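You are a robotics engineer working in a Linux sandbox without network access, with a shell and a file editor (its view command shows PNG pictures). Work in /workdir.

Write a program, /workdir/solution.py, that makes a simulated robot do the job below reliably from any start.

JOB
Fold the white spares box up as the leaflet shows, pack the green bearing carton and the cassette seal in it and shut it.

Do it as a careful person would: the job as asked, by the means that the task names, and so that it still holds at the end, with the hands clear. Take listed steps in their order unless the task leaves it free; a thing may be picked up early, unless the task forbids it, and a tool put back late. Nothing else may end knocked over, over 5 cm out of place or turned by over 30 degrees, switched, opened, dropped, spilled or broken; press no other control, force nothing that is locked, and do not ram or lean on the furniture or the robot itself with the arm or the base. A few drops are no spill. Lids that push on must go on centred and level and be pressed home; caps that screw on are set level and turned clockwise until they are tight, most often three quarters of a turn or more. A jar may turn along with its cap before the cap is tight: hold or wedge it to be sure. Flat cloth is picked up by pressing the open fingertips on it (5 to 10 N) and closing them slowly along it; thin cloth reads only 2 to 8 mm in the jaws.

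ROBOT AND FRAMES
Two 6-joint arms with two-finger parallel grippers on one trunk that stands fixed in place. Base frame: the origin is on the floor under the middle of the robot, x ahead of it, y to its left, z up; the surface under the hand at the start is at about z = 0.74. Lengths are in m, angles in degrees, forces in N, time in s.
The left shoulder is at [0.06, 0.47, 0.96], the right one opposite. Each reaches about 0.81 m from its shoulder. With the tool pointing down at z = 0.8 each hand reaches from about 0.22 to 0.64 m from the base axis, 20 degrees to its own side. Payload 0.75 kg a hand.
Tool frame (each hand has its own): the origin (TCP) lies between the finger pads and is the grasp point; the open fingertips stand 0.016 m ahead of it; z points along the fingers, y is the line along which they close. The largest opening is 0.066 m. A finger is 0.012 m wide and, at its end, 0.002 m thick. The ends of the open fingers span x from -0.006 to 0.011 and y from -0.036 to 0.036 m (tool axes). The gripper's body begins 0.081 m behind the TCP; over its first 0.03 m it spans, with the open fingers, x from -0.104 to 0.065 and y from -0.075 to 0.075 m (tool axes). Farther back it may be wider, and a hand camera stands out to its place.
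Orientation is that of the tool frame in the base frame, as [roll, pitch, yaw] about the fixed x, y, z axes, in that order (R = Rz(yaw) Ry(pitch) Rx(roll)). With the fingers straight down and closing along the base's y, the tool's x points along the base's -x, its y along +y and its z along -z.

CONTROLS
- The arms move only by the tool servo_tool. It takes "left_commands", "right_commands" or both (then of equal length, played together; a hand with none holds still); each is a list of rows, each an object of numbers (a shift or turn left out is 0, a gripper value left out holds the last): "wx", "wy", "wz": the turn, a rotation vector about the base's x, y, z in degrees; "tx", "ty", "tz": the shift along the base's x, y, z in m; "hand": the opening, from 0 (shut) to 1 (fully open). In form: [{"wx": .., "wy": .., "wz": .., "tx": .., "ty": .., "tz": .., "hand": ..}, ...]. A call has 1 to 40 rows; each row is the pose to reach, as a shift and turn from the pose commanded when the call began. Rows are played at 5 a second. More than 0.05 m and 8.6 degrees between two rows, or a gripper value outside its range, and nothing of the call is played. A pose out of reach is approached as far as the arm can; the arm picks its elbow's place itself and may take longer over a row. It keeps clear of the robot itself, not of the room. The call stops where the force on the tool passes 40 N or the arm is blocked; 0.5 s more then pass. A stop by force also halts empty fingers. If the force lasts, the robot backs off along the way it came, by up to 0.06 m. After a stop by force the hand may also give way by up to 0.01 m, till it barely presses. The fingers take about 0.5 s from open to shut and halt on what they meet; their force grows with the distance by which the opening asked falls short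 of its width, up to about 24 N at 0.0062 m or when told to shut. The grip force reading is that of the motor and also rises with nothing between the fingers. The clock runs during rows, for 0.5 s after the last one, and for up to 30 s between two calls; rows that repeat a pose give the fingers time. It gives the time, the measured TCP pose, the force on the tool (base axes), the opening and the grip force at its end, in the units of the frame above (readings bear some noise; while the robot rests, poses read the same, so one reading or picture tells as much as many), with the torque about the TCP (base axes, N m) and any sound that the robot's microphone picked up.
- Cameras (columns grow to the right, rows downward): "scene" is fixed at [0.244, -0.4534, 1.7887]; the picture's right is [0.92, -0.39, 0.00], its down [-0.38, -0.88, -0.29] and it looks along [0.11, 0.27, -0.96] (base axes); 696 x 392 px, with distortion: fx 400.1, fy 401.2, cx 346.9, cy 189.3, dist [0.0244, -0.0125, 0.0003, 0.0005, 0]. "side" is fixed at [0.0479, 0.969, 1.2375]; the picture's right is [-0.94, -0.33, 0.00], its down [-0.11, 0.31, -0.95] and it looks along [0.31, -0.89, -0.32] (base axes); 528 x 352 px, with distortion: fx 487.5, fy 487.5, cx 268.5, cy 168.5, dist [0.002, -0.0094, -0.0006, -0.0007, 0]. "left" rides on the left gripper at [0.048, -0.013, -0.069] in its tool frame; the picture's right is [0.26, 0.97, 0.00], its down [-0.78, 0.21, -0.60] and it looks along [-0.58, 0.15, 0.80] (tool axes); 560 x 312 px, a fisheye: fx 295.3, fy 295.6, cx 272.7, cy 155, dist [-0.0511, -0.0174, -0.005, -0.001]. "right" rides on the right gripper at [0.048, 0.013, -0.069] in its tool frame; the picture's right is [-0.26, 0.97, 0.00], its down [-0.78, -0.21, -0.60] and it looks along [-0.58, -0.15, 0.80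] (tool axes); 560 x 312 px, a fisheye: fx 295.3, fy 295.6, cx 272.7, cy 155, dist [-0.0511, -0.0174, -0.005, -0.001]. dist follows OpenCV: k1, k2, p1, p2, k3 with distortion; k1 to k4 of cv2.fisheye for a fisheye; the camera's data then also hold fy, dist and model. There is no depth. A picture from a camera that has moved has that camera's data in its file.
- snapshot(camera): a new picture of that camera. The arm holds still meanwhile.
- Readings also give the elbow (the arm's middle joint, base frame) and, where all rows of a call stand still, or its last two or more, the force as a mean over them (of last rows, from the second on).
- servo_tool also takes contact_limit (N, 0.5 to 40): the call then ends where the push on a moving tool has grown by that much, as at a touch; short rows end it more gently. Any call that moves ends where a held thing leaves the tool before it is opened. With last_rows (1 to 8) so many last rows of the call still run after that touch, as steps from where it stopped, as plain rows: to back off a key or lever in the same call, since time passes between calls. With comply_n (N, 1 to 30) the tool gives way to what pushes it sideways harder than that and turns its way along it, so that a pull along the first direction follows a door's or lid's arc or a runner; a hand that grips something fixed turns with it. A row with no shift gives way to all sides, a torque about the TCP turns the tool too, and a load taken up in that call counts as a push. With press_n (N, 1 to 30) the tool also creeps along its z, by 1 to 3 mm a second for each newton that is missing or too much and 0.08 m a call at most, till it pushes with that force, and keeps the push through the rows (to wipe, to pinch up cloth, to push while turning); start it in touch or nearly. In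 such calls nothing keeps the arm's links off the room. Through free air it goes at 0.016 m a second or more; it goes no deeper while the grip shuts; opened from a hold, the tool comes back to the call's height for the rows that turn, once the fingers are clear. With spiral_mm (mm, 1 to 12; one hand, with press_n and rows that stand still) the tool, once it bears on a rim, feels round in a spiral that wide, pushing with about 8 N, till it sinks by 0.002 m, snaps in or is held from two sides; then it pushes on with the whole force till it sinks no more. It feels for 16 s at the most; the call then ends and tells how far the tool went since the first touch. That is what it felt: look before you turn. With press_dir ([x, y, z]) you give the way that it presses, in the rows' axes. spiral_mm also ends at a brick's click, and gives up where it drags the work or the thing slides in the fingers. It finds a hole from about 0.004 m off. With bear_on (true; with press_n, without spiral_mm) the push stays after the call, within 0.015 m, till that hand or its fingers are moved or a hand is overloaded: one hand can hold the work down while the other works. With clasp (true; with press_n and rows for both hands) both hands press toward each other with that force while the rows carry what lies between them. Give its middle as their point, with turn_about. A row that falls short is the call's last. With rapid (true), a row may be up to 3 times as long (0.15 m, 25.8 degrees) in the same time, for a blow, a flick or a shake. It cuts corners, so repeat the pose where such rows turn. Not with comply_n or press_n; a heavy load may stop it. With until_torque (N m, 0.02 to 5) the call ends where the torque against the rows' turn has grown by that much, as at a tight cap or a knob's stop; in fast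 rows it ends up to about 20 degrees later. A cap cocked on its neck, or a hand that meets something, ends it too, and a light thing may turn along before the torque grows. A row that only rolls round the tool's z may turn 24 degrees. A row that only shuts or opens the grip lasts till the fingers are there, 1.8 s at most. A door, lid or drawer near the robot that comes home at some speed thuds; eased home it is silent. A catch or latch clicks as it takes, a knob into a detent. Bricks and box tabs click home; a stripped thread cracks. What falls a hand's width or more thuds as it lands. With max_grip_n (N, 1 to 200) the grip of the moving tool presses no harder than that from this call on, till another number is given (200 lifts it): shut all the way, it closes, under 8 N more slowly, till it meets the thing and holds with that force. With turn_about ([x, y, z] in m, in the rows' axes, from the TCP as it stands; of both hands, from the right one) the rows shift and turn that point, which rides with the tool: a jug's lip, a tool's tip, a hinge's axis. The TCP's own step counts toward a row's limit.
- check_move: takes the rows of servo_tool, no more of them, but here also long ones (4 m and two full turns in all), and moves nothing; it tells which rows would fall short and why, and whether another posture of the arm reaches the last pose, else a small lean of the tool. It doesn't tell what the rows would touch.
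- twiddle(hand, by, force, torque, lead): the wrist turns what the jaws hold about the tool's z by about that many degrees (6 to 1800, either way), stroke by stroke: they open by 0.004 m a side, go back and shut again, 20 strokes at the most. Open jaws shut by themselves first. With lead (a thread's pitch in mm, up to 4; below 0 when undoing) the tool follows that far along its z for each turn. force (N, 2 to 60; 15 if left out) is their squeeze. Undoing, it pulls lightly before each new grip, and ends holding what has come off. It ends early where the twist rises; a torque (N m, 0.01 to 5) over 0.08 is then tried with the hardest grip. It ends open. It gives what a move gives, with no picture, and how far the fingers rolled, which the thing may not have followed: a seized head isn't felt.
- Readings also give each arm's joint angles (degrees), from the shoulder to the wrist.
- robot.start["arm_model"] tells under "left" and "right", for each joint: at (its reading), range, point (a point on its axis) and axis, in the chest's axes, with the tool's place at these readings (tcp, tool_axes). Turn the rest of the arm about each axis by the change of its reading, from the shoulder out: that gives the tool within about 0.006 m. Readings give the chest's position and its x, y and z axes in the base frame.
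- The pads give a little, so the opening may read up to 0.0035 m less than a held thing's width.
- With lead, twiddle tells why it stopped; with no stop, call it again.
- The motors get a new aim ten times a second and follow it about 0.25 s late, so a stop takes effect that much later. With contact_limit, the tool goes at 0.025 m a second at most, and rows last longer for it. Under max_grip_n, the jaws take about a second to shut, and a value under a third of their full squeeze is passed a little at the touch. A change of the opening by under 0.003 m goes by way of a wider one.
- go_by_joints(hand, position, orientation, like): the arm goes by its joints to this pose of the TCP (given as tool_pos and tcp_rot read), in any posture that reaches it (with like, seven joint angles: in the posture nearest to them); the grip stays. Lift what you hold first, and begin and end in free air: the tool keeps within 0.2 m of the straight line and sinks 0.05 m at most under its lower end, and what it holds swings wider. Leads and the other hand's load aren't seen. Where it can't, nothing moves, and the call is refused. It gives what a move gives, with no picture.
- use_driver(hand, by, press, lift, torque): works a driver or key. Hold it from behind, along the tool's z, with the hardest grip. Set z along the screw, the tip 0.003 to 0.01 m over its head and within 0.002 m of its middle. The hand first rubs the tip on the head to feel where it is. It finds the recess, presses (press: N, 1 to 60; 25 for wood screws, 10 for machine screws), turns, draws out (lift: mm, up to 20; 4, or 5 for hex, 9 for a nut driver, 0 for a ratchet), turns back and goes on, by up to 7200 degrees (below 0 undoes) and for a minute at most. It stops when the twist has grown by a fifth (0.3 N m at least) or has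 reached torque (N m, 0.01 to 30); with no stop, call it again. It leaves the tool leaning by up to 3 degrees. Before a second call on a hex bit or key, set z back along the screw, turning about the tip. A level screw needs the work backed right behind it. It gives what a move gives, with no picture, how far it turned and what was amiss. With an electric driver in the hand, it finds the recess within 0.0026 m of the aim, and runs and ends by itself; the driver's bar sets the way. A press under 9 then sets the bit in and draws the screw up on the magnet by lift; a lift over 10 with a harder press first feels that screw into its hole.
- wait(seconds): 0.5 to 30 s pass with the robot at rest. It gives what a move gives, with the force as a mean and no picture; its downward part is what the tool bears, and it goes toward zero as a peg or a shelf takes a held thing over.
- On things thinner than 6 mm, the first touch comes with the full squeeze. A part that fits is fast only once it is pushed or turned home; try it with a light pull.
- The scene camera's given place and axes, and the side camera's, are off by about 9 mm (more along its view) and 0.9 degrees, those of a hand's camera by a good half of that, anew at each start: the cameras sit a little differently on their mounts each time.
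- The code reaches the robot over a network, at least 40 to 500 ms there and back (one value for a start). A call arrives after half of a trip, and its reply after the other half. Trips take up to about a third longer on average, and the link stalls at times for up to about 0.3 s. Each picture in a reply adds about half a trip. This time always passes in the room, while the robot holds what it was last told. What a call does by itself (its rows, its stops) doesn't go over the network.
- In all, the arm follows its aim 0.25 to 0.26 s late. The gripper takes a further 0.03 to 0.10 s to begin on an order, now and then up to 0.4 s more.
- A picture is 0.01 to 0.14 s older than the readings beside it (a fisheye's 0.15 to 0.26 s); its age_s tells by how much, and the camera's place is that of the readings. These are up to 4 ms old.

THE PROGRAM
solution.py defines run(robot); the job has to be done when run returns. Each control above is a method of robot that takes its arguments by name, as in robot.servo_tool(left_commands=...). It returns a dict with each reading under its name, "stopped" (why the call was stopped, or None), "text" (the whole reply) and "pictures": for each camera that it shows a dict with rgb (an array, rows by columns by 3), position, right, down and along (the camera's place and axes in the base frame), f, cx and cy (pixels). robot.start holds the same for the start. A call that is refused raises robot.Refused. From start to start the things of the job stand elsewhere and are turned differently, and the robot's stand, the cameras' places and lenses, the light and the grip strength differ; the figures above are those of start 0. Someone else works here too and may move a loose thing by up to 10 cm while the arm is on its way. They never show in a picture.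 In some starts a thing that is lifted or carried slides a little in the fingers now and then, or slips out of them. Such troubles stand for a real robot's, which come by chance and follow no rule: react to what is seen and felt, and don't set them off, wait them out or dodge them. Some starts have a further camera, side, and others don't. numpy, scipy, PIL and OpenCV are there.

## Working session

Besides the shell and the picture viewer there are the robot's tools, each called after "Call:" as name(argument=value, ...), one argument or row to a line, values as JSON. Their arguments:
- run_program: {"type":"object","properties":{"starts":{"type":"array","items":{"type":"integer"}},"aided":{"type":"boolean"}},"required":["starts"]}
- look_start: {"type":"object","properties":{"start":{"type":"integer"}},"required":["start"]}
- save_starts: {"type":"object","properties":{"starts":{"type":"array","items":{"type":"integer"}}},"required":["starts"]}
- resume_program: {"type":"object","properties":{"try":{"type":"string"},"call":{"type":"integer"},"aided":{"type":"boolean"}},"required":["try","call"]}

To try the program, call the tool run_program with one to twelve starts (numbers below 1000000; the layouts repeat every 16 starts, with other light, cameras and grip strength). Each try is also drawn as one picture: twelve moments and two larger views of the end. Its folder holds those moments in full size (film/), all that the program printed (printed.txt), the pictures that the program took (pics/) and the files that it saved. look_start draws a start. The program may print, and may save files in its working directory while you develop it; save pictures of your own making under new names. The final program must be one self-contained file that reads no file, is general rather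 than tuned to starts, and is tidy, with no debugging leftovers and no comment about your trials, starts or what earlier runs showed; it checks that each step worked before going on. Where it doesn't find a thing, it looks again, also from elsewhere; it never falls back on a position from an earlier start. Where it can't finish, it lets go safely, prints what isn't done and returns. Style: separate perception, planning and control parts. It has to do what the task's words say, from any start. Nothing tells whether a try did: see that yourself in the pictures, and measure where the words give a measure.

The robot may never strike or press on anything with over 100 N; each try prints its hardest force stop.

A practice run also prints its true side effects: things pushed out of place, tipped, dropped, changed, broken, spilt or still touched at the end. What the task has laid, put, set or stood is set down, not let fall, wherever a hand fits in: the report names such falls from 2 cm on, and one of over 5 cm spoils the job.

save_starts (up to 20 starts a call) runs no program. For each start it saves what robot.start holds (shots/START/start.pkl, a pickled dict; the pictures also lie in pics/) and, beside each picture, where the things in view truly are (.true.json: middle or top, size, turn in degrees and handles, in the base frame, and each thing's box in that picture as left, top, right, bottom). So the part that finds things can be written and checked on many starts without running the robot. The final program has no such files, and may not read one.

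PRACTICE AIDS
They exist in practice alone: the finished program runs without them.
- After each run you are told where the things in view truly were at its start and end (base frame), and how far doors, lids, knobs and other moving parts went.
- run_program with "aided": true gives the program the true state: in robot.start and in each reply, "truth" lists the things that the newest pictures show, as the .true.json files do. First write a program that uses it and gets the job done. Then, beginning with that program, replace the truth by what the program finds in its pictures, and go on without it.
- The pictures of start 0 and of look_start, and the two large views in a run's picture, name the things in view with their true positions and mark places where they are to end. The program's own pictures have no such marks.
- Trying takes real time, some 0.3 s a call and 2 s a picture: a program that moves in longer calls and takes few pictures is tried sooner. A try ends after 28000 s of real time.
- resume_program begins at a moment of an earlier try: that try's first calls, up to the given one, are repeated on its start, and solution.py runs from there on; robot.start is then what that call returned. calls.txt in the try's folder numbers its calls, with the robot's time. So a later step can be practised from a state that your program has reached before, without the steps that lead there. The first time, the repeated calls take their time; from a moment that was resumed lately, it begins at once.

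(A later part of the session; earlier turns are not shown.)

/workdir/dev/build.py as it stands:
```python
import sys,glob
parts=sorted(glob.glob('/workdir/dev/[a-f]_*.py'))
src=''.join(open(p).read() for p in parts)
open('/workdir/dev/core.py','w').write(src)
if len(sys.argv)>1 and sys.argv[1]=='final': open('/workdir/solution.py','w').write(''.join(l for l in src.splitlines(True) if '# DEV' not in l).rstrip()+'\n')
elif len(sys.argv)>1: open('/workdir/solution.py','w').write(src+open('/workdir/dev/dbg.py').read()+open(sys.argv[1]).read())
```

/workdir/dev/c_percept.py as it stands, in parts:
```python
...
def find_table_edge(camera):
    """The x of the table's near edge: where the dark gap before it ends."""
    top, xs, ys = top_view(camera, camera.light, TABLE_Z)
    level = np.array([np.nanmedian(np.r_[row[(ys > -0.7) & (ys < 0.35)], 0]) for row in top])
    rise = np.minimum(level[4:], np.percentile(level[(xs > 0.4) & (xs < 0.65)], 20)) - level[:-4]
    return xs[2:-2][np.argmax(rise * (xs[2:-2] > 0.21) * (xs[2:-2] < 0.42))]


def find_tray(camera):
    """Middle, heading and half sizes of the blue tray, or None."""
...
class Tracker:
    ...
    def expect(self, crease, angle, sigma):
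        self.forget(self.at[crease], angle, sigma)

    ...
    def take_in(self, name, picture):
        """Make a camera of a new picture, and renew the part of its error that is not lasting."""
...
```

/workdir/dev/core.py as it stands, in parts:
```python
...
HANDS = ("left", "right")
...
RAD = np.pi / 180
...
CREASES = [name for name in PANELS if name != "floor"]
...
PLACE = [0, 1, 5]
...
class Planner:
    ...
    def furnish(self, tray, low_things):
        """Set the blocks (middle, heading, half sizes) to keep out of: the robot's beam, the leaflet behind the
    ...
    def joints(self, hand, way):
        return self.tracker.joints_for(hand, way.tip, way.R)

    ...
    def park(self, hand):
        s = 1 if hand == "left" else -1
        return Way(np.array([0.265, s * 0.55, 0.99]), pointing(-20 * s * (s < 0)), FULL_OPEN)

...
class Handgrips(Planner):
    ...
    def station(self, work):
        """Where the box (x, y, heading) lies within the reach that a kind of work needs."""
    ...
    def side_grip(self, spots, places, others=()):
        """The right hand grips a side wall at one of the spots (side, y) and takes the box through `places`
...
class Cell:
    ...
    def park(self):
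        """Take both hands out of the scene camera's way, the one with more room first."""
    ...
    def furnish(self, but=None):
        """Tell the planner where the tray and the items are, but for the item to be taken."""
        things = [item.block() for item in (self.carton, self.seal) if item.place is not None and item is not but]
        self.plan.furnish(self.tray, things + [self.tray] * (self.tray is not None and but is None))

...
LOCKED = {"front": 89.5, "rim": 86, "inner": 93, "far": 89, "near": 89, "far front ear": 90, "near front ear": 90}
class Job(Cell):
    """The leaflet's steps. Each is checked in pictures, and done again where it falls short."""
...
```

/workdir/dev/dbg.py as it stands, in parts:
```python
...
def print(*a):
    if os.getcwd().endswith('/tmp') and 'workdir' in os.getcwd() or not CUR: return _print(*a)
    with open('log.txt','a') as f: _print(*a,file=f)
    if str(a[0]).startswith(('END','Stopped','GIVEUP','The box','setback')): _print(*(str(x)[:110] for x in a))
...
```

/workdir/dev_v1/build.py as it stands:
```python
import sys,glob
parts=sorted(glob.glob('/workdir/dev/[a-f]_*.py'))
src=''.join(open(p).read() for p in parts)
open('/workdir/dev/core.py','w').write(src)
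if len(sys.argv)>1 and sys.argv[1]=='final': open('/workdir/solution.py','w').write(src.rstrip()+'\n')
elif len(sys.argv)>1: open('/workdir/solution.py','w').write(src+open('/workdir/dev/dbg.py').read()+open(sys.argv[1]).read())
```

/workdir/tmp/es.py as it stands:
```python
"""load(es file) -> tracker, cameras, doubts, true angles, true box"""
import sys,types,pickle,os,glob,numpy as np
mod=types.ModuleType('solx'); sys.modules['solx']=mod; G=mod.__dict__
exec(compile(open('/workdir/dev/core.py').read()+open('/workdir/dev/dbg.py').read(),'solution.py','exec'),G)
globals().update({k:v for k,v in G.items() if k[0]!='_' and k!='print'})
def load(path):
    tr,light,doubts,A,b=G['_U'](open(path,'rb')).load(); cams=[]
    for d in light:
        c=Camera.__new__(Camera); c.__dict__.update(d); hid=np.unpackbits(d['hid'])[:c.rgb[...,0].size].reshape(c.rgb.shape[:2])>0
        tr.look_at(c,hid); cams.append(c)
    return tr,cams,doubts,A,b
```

```bash
cd /workdir; cat tmp/rp.py | head -80; cat dev/fake.py; sed -n 280,336p dev/e_plan.py
```

```text
"""offline replay of saved pictures"""
from es import *
import json,cv2,pickle
class R:
    class Refused(Exception): pass
def pic(d,n):
    f=glob.glob(f'/workdir/runs/{d}/pics/{n:03d}_*.png')[0]; p=json.load(open(f[:-4]+'.json')); p['rgb']=cv2.imread(f)[...,::-1].copy(); return f[:-4].split('_')[-1],p
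def job(d,layout):
    r=R(); r.start=pickle.load(open(f'/workdir/shots/{layout}/start.pkl','rb')); c=Job(r)
    for h in HANDS: put(c,h,c.plan.park(h))
    return c
def put(c,h,way):
    a=c.arms[h]; a.q=c.plan.joints(h,way); a.aim=a.q.copy(); a.width=way.width
def take(c,d,n):
    name,p=pic(d,n); return c.tracker.take_in(name,p)
def calibrate(c,d):
    ns=[int(os.path.basename(f)[:3]) for f in sorted(glob.glob(f'/workdir/runs/{d}/pics/*.png'))]; ns=[n for n in ns if n>0 and 'side' not in pic(d,n)[0]]
    tr=c.tracker; cam=take(c,d,ns[0]); print(ns[:9],tr.find_blank(cam)); c.tray=find_tray(cam); c.furnish()
    for k,n in enumerate(ns[1:7]):
        cam=take(c,d,n); tr.fit_fingers(cam); print(n,cam.name,round(share(tr.fit_box([cam],.04 if k%3==0 else .023)),2),end='; ')
    cam=take(c,d,ns[7]); tr.estimate([cam],{}); c.note_items(cam); print(tr['box'])
"""Kinematic stand-in for the robot: checks all plans offline on layouts. usage: fake.py starts..."""
import sys,pickle,json,glob,numpy as np,os,types,time
os.chdir('/workdir/tmp')
mod=types.ModuleType('solx'); sys.modules['solx']=mod; G=mod.__dict__
exec(compile(open('/workdir/dev/core.py').read()+open('/workdir/dev/dbg.py').read(),'solution.py','exec'),G)
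globals().update({k:v for k,v in G.items() if k[0]!='_'})
class Fake:
    class Refused(Exception): pass
    def __init__(s,n): s.start=pickle.load(open(f'/workdir/shots/{n}/start.pkl','rb')); s.rep={k:v for k,v in s.start.items() if k!='truth'}; s.rep['text']=''; s.rep['stopped']=None
def call(m,name,**k): return m.robot.r.rep
def send(m,plans):
    m.robot.n+=1; m.rows=getattr(m,'rows',0)+max(map(len,plans.values()))
    for h,p in plans.items():
        a=m.arms[h]; a.aim,a.lag,a.aim_width,a.push,a.told=p[-1]; a.q=a.aim.copy(); a.width=a.aim_width
        if a.width==0 and getattr(CUR[0],'now',None) and h=='left': a.width=CUR[0].now.size
        if h=='left' and abs(a.width-.010)<1e-6: m.clicks=2
Motion.call=call; Motion.send=send; Motion.move=G['_move']; G['save']=lambda *a:None
def survey(c,doubts):
    c.park()
    if not c.failed:
        for k,v in doubts.items(): c.tracker.expect(k,v[1],1)
    if doubts: c.travel('right',c.plan.view_of(next(iter(doubts)),[])); c.park()
    c.now=None; c.furnish()
def attempt(c,action,look):
    c.failed=False
    try: action()
    except Setback as e: print('   SETBACK',e); c.draw_back()
    look()
def find_item(c,item): c.now=item
Job.survey=survey; Job.attempt=attempt; Cell.peek=lambda *a,**k:None; Cell.find_item=find_item; Cell.picture=lambda c,n:None; Item.find=lambda *a:True
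def co(c,step):
    goal=c.plan.station(step.station); print('  -',step.name) if os.environ.get('V') else None
    if (np.abs(c.tracker.x[PLACE]-goal)>(.014,.014,5)).any(): c.attempt(lambda:c.move_box(goal),lambda:c.survey({}))
    c.attempt(lambda:step.action(0),step.look)
_r=Planner.route
def r2(s,hand,goal):
    try: return _r(s,hand,goal)
    except Setback as e:
        a=s.arms[hand]; print('ROUTE',hand,e,s.local(s.tracker.tip_pose(hand,a.aim)[0]).round(),a.width,why(s,hand,a.aim,goal.width,s.other_balls(hand),s.tracker.frames(),False))
        for u in np.linspace(0,1,11):
            q=a.aim+(s.joints(hand,goal)-a.aim)*u; print('ROUTE   ',q.round(),why(s,hand,q,goal.width,s.other_balls(hand),s.tracker.frames(),False))
        raise
Planner.route=r2
for n in map(int,sys.argv[1:]):
    t=time.time(); rb=Fake(n); c=begin(rb); tr=c.tracker; T={}; SHOWN.clear(); VERB[0]=float(os.environ.get('ROOM',0.5))
    for q in glob.glob(f'/workdir/shots/{n}/pics/*.true.json'):
        j=json.load(open(q)); T.update({t['name']:t for t in (j['things'] if isinstance(j,dict) else j)})
    cam=tr.take_in('scene',rb.start['pictures']['scene']); tr.table_edge=find_table_edge(cam)
    b=T['white spares box']; tr.x[PLACE]=*b['centre'][:2],wrap(b['yaw']-180)
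    for it,k in((c.carton,'green bearing carton'),(c.seal,'cassette seal')): it.place=np.array([*T[k]['centre'][:2],T[k]['yaw']])
    c.tray=find_tray(cam)
    c.furnish(); print('layout',n,'edge',round(tr.table_edge,3))
    c.motion.go(**{h:[c.plan.park(h)] for h in HANDS})
    for k,step in enumerate(c.steps()):
        if k<int(os.environ.get('FROM',0)):
            tr.x[PLACE]=c.plan.station(step.station); c.failed=False; c.motion.clicks=2; step.look()
        else: co(c,step)
    print('   rows',c.motion.rows,'sim s',c.motion.rows/5,'cpu',round(time.time()-t))

    def tip_up(self, side, hand, along, angle):
        """One open finger takes the blank by the edge opposite `side` and tips it up. That edge is either raised, and
        the finger goes under it, or it is flat, and the finger holds it by pressing against it."""
        s, (pivot, axis) = 1 if side == "far" else -1, self.hinge(side)
        inward, angles, options = s * self.axes()[:, 0], np.linspace(0, angle, 8), []
        R, t = self.tracker.frames()["near" if s > 0 else "far"]
        edge = R @ [-s * 0.1465, along / 1000, 0] + t
        raised = edge[2] > TABLE_Z + 0.009
        foot, toward = edge + (TABLE_Z + 0.003 * raised - edge[2]) * EZ, 90 - 90 * s
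        depths = raised * np.interp(angles, (0, 14), (min(0.7 * (edge[2] - foot[2]), 0.015), 0.015))
        for yaw, tilt, roll, last in product((90, -90), (40, 34, 28) if raised else (8, 14),
                                             range(-40, 41, 8), (0, 10, 20)):
            ways = []
            for a, depth in zip(angles, depths):
                R = self.lean(toward + yaw, tilt + last * a / angle, toward, roll)
                middle = FULL_OPEN / 2 * across(R, inward) + 0.0048 * abs(R[2, 0]) * EZ
                ways.append(Way(swung(foot + depth * inward, (pivot, -axis), a) + middle, R, FULL_OPEN,
                                None if raised else turn(-axis, a) @ (7 * inward + 1.5 * EZ)))
            options.append((abs(roll) / 10 + abs(tilt - 40 * raised) / 3 + last / 6, ways, in_free_air(ways[::7])))
        ways = self.choose(hand, options)
        outside = ways[0].by(-(0.011 + depths[0] if raised else 0.009) * inward, push=None)
        return [outside.by(0.02 * EZ), outside, *ways]

    def side_fold(self, side, most):
        """The jaws close on a side as its edge comes up, and then lean over with it until it is folded to `most`."""
        bearing, rest, options = 0 if side == "far" else 180, self.tracker.angle(side), []
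        out, depth = self.axes() @ rot_z(bearing) @ EX, np.clip(50 * np.sin(rest * RAD) - 2.5, 8, 15)

        def edge(along, angle):
            return self.at(0, along, 1.4 + 50 * np.sin(angle * RAD)) + (96.5 + 50 * np.cos(angle * RAD)) * out / 1000

        stages = [(angle, 0) for angle in np.linspace(min(rest, 80), 88, 8)[[0, *range(8)]]]
        stages += [(angle, angle - 88) for angle in np.linspace(94, most, 7)]
        for yaw, roll, along in product((90, -90), range(-30, 31, 10), (0, -40, 40)):
            upright = self.lean(bearing + yaw, 0, bearing, roll)
            ways = [Way(edge(along, rest) + depth / 1000 * upright[:, 2] - 0.024 * across(upright, out),
                        upright, FULL_OPEN, -3 * EZ)]
            for (angle, tilt), squeeze in zip(stages, [-6, 0, 3] + [7] * 13):
                R, width = self.lean(bearing + yaw, tilt, bearing, roll), depth / np.tan((angle - tilt) * RAD) + 1
                ways.append(Way(edge(along, angle) + (depth * R[:, 2] - width / 2 * across(R, out)) / 1000, R,
                                np.clip(width - squeeze, 0, 66) / 1000))
            options.append((abs(roll) / 3 + abs(along) / 40, ways,
                            in_free_air(ways[i] for i in (0, 9, 11, 13, 15, 16))))
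        ways = self.choose("right", options)
        return [ways[0].by((0.03 + depth / 1000) * EZ, push=None), ways[0].by(push=None), *ways]

    def ear_fold(self, ear, most, others=()):
        """The jaws clamp an ear from above and turn it about its crease, while they keep its side wall upright."""
        side, rest, options = PANELS[ear].parent, self.tracker.angle(ear), []
        s, e = 1 if side == "far" else -1, 1 if "front" in ear else -1
        stages = [{}] + [{side: 88, ear: angle}
                         for angle in (*np.linspace(rest + 4, most, 12), *(most - np.array([20, 40, 58])))]
        states = [self.tracker.frames(**stage)[ear] for stage in stages]
        for flip, lean in product((1, -1), (0, -8, 8, -16, 16)):
            axes = in_plane(90 + 90 * s - s * e * lean, flip)
            ways = [Way(face @ [s * 0.122, e * (0.145 + lean / 8000), 0] + t, face @ axes, 0.0) for face, t in states]
```

```bash
cd /workdir/tmp; cat sub.py; cat es.py | head -40; cat > mv.py <<'E'
from es import *
import pickle, json
class R:
    class Refused(Exception): pass
W={'far':88,'near':88}; E={**W,'far back ear':85,'near back ear':85,'far front ear':77,'near front ear':77}
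STATES={'ears':W,'walls':{**E,'front':50},'wing':{**E,**LOCKED,'back':37,'lid':20},'packing':{**E,**LOCKED,'back':37,'lid':20,'far wing':89,'near wing':89,'flap':53}}
for n in map(int,sys.argv[1:]):
    r=R(); r.start=pickle.load(open(f'/workdir/shots/{n}/start.pkl','rb')); c=Job(r); tr=c.tracker
    cam=tr.take_in('scene',r.start['pictures']['scene']); tr.table_edge=find_table_edge(cam); c.tray=find_tray(cam); c.furnish()
    for h in HANDS:
        a=c.arms[h]; a.q=c.plan.joints(h,c.plan.park(h)); a.aim=a.q.copy()
    print('layout',n,round(tr.table_edge,3))
    for st,ang in STATES.items():
        for k in CREASES: tr.expect(k,ang.get(k,0),1)
        goal=c.plan.station(st); out=[]
        for d in range(0,360,45):
            s=''
            for yaw in (-30,0,30):
                tr.x[PLACE]=goal+[.1*np.cos(d*RAD),.1*np.sin(d*RAD),yaw]
                spots=[(s_,y) for y in (-20,20) for s_ in (-1,1)]
                try: c.plan.side_grip(spots,np.linspace([*tr.x[PLACE],0],[*goal,0],6)); s+='.'
                except Setback: s+='X'
            out.append(f'{d}:{s}')
        print('  ',st,*out)
E
cd /workdir; python dev/build.py; cd tmp; OMP_NUM_THREADS=1 timeout 500 python mv.py 0 3 5 7 9
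```

```text
def sub(path,*pairs):
    s=open(path).read()
    for a,b in pairs:
        assert a in s,(path,a)
        s=s.replace(a,b)
    open(path,'w').write(s)
"""load(es file) -> tracker, cameras, doubts, true angles, true box"""
import sys,types,pickle,os,glob,numpy as np
mod=types.ModuleType('solx'); sys.modules['solx']=mod; G=mod.__dict__
exec(compile(open('/workdir/dev/core.py').read()+open('/workdir/dev/dbg.py').read(),'solution.py','exec'),G)
globals().update({k:v for k,v in G.items() if k[0]!='_' and k!='print'})
def load(path):
    tr,light,doubts,A,b=G['_U'](open(path,'rb')).load(); cams=[]
    for d in light:
        c=Camera.__new__(Camera); c.__dict__.update(d); hid=np.unpackbits(d['hid'])[:c.rgb[...,0].size].reshape(c.rgb.shape[:2])>0
        tr.look_at(c,hid); cams.append(c)
    return tr,cams,doubts,A,b
layout 0 0.236
   ears 0:... 45:... 90:... 135:... 180:... 225:... 270:... 315:...
        side_grip right room 5 tilt 3 to 180 br 90 tip [102. -20.  70.]  joints:5(b0) far:7(b8) (0.0s)
   walls 0:... 45:... 90:... 135:... 180:... 225:... 270:... 315:...
        side_grip right room 5 tilt 12 to 104 br 90 tip [102. -20.  70.]  joints:5(b0) far:6(b8) (0.1s)
        side_grip right room -2 tilt 3 to -0 br -90 tip [-102.   20.   70.]  block0:-2(b10) joints:9(b0) (0.1s)
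        side_grip right room 4 tilt 24 to 97 br 90 tip [102. -20.  70.]  far:4(b8) joints:8(b0) (0.0s)
        side_grip right room -2 tilt 3 to -0 br -90 tip [-102.   20.   70.]  block0:-2(b10) joints:9(b0) (0.0s)
        side_grip right room 6 tilt 12 to 104 br 90 tip [102. -20.  70.]  far:6(b8) joints:12(b0) (0.0s)
        side_grip right room -5 tilt 3 to 0 br 90 tip [-102.  -20.   70.]  block0:-5(b19) joints:27(b0) (0.0s)
   wing 0:... 45:... 90:... 135:... 180:... 225:... 270:... 315:...
        side_grip right room 4 tilt 24 to 83 br 90 tip [-102.  -20.   70.]  near:4(b3) near back ear:18(b25) (0.0s)
        side_grip right room 6 tilt 12 to 104 br 90 tip [102. -20.  70.]  far:6(b8) joints:11(b0) (0.0s)
        side_grip right room 4 tilt 24 to 83 br 90 tip [-102.  -20.   70.]  near:4(b3) near back ear:18(b25) (0.0s)
        side_grip right room 3 tilt 12 to 104 br 90 tip [102. -20.  70.]  joints:3(b0) far:6(b8) (0.0s)
        side_grip right room 4 tilt 24 to 83 br 90 tip [-102.  -20.   70.]  near:4(b3) near back ear:18(b25) (0.1s)
   packing 0:... 45:... 90:... 135:... 180:... 225:... 270:... 315:...
layout 3 0.248
   ears 0:... 45:... 90:... 135:... 180:... 225:... 270:... 315:...
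        side_grip right room 5 tilt 3 to 180 br 90 tip [102. -20.  70.]  joints:5(b0) far:7(b8) (0.1s)
   walls 0:... 45:... 90:... 135:... 180:... 225:... 270:... 315:...
        side_grip right room 5 tilt 12 to 104 br 90 tip [102. -20.  70.]  joints:5(b0) far:6(b8) (0.0s)
        side_grip right room -2 tilt 3 to 0 br 90 tip [-102.   20.   70.]  block0:-2(b19) joints:32(b0) (0.0s)
        side_grip right room 4 tilt 24 to 97 br 90 tip [102. -20.  70.]  far:4(b8) joints:8(b0) (0.0s)
        side_grip right room -2 tilt 3 to 0 br 90 tip [-102.   20.   70.]  block0:-2(b19) joints:32(b0) (0.0s)
        side_grip right room 6 tilt 12 to 104 br -90 tip [102. -20.  70.]  far:6(b3) joints:12(b0) (0.0s)
        side_grip right room -5 tilt 3 to 0 br 90 tip [-102.  -20.   70.]  block0:-5(b19) joints:27(b0) (0.0s)
   wing 0:... 45:... 90:... 135:... 180:... 225:... 270:... 315:...
        side_grip right room 4 tilt 24 to 83 br 90 tip [-102.  -20.   70.]  near:4(b3) near back ear:18(b25) (0.0s)
        side_grip right room 6 tilt 12 to 104 br 90 tip [102. -20.  70.]  far:6(b8) joints:11(b0) (0.0s)
        side_grip right room 4 tilt 24 to 83 br 90 tip [-102.  -20.   70.]  near:4(b3) near back ear:18(b25) (0.0s)
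        side_grip right room 3 tilt 12 to 104 br 90 tip [102. -20.  70.]  joints:3(b0) far:6(b8) (0.0s)
        side_grip right room 4 tilt 24 to 83 br 90 tip [-102.  -20.   70.]  near:4(b3) near back ear:18(b25) (0.0s)
   packing 0:... 45:... 90:... 135:... 180:... 225:... 270:... 315:...
layout 5 0.26
   ears 0:... 45:... 90:... 135:... 180:... 225:... 270:... 315:...
        side_grip right room 5 tilt 3 to 180 br 90 tip [102. -20.  70.]  joints:5(b0) far:7(b8) (0.1s)
   walls 0:... 45:... 90:... 135:... 180:... 225:... 270:... 315:...
        side_grip right room 5 tilt 12 to 104 br 90 tip [102. -20.  70.]  joints:5(b0) far:6(b8) (0.1s)
        side_grip right room -2 tilt 3 to -0 br -90 tip [-102.   20.   70.]  block0:-2(b10) joints:9(b0) (0.1s)
        side_grip right room 4 tilt 24 to 97 br 90 tip [102. -20.  70.]  far:4(b8) joints:8(b0) (0.1s)
        side_grip right room -2 tilt 3 to -0 br -90 tip [-102.   20.   70.]  block0:-2(b10) joints:9(b0) (0.0s)
        side_grip right room 6 tilt 12 to 104 br 90 tip [102. -20.  70.]  far:6(b8) joints:12(b0) (0.1s)
        side_grip right room -5 tilt 3 to 0 br 90 tip [-102.  -20.   70.]  block0:-5(b19) joints:27(b0) (0.1s)
   wing 0:... 45:... 90:... 135:... 180:... 225:... 270:... 315:...
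        side_grip right room 4 tilt 24 to 83 br 90 tip [-102.  -20.   70.]  near:4(b3) near back ear:18(b25) (0.0s)
        side_grip right room 6 tilt 12 to 104 br 90 tip [102. -20.  70.]  far:6(b8) joints:11(b0) (0.0s)
        side_grip right room 4 tilt 24 to 83 br 90 tip [-102.  -20.   70.]  near:4(b3) near back ear:18(b25) (0.0s)
        side_grip right room 3 tilt 12 to 104 br 90 tip [102. -20.  70.]  joints:3(b0) far:6(b8) (0.0s)
        side_grip right room 4 tilt 24 to 83 br 90 tip [-102.  -20.   70.]  near:4(b3) near back ear:18(b25) (0.0s)
   packing 0:... 45:... 90:... 135:... 180:... 225:... 270:... 315:...
layout 7 0.26
   ears 0:... 45:... 90:... 135:... 180:... 225:... 270:... 315:...
        side_grip right room 5 tilt 3 to 180 br 90 tip [102. -20.  70.]  joints:5(b0) far:7(b8) (0.0s)
   walls 0:... 45:... 90:... 135:... 180:... 225:... 270:... 315:...
        side_grip right room 5 tilt 12 to 104 br 90 tip [102. -20.  70.]  joints:5(b0) far:6(b8) (0.0s)
        side_grip right room -2 tilt 3 to 0 br 90 tip [-102.   20.   70.]  block0:-2(b19) joints:32(b0) (0.1s)
        side_grip right room 4 tilt 24 to 97 br 90 tip [102. -20.  70.]  far:4(b8) joints:8(b0) (0.0s)
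        side_grip right room -2 tilt 3 to 0 br 90 tip [-102.   20.   70.]  block0:-2(b19) joints:32(b0) (0.0s)
        side_grip right room 3 tilt 3 to 180 br 90 tip [102. -20.  70.]  joints:3(b0) far:6(b8) (0.0s)
        side_grip right room -5 tilt 3 to 0 br 90 tip [-102.  -20.   70.]  block0:-5(b19) joints:27(b0) (0.0s)
   wing 0:... 45:... 90:... 135:... 180:... 225:... 270:... 315:...
        side_grip right room 4 tilt 24 to 83 br 90 tip [-102.  -20.   70.]  near:4(b3) near back ear:18(b25) (0.0s)
        side_grip right room 6 tilt 12 to 104 br 90 tip [102. -20.  70.]  far:6(b8) joints:11(b0) (0.0s)
        side_grip right room 4 tilt 24 to 83 br 90 tip [-102.  -20.   70.]  near:4(b3) near back ear:18(b25) (0.0s)
        side_grip right room 3 tilt 12 to 104 br 90 tip [102. -20.  70.]  joints:3(b0) far:6(b8) (0.0s)
        side_grip right room 4 tilt 24 to 83 br 90 tip [-102.  -20.   70.]  near:4(b3) near back ear:18(b25) (0.0s)
   packing 0:... 45:... 90:... 135:... 180:... 225:... 270:... 315:...
layout 9 0.276
   ears 0:... 45:... 90:... 135:... 180:... 225:... 270:... 315:...
        side_grip right room 5 tilt 3 to 180 br 90 tip [102. -20.  70.]  joints:5(b0) far:7(b8) (0.0s)
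   walls 0:... 45:... 90:... 135:... 180:... 225:... 270:... 315:...
        side_grip right room 5 tilt 12 to 104 br 90 tip [102. -20.  70.]  joints:5(b0) far:6(b8) (0.0s)
        side_grip right room -2 tilt 3 to 0 br 90 tip [-102.   20.   70.]  block0:-2(b19) joints:32(b0) (0.0s)
        side_grip right room 4 tilt 24 to 97 br 90 tip [102. -20.  70.]  far:4(b8) joints:8(b0) (0.0s)
        side_grip right room -2 tilt 3 to 0 br 90 tip [-102.   20.   70.]  block0:-2(b19) joints:32(b0) (0.0s)
        side_grip right room 6 tilt 12 to 104 br -90 tip [102. -20.  70.]  far:6(b3) joints:12(b0) (0.0s)
        side_grip right room -5 tilt 3 to 0 br 90 tip [-102.  -20.   70.]  block0:-5(b19) joints:27(b0) (0.0s)
   wing 0:... 45:... 90:... 135:... 180:... 225:... 270:... 315:...
        side_grip right room 4 tilt 24 to 83 br 90 tip [-102.  -20.   70.]  near:4(b3) near back ear:18(b25) (0.1s)
        side_grip right room 6 tilt 12 to 104 br 90 tip [102. -20.  70.]  far:6(b8) joints:11(b0) (0.0s)
        side_grip right room 4 tilt 24 to 83 br 90 tip [-102.  -20.   70.]  near:4(b3) near back ear:18(b25) (0.0s)
        side_grip right room 3 tilt 12 to 104 br 90 tip [102. -20.  70.]  joints:3(b0) far:6(b8) (0.0s)
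        side_grip right room 4 tilt 24 to 83 br 90 tip [-102.  -20.   70.]  near:4(b3) near back ear:18(b25) (0.0s)
   packing 0:... 45:... 90:... 135:... 180:... 225:... 270:... 315:...
```

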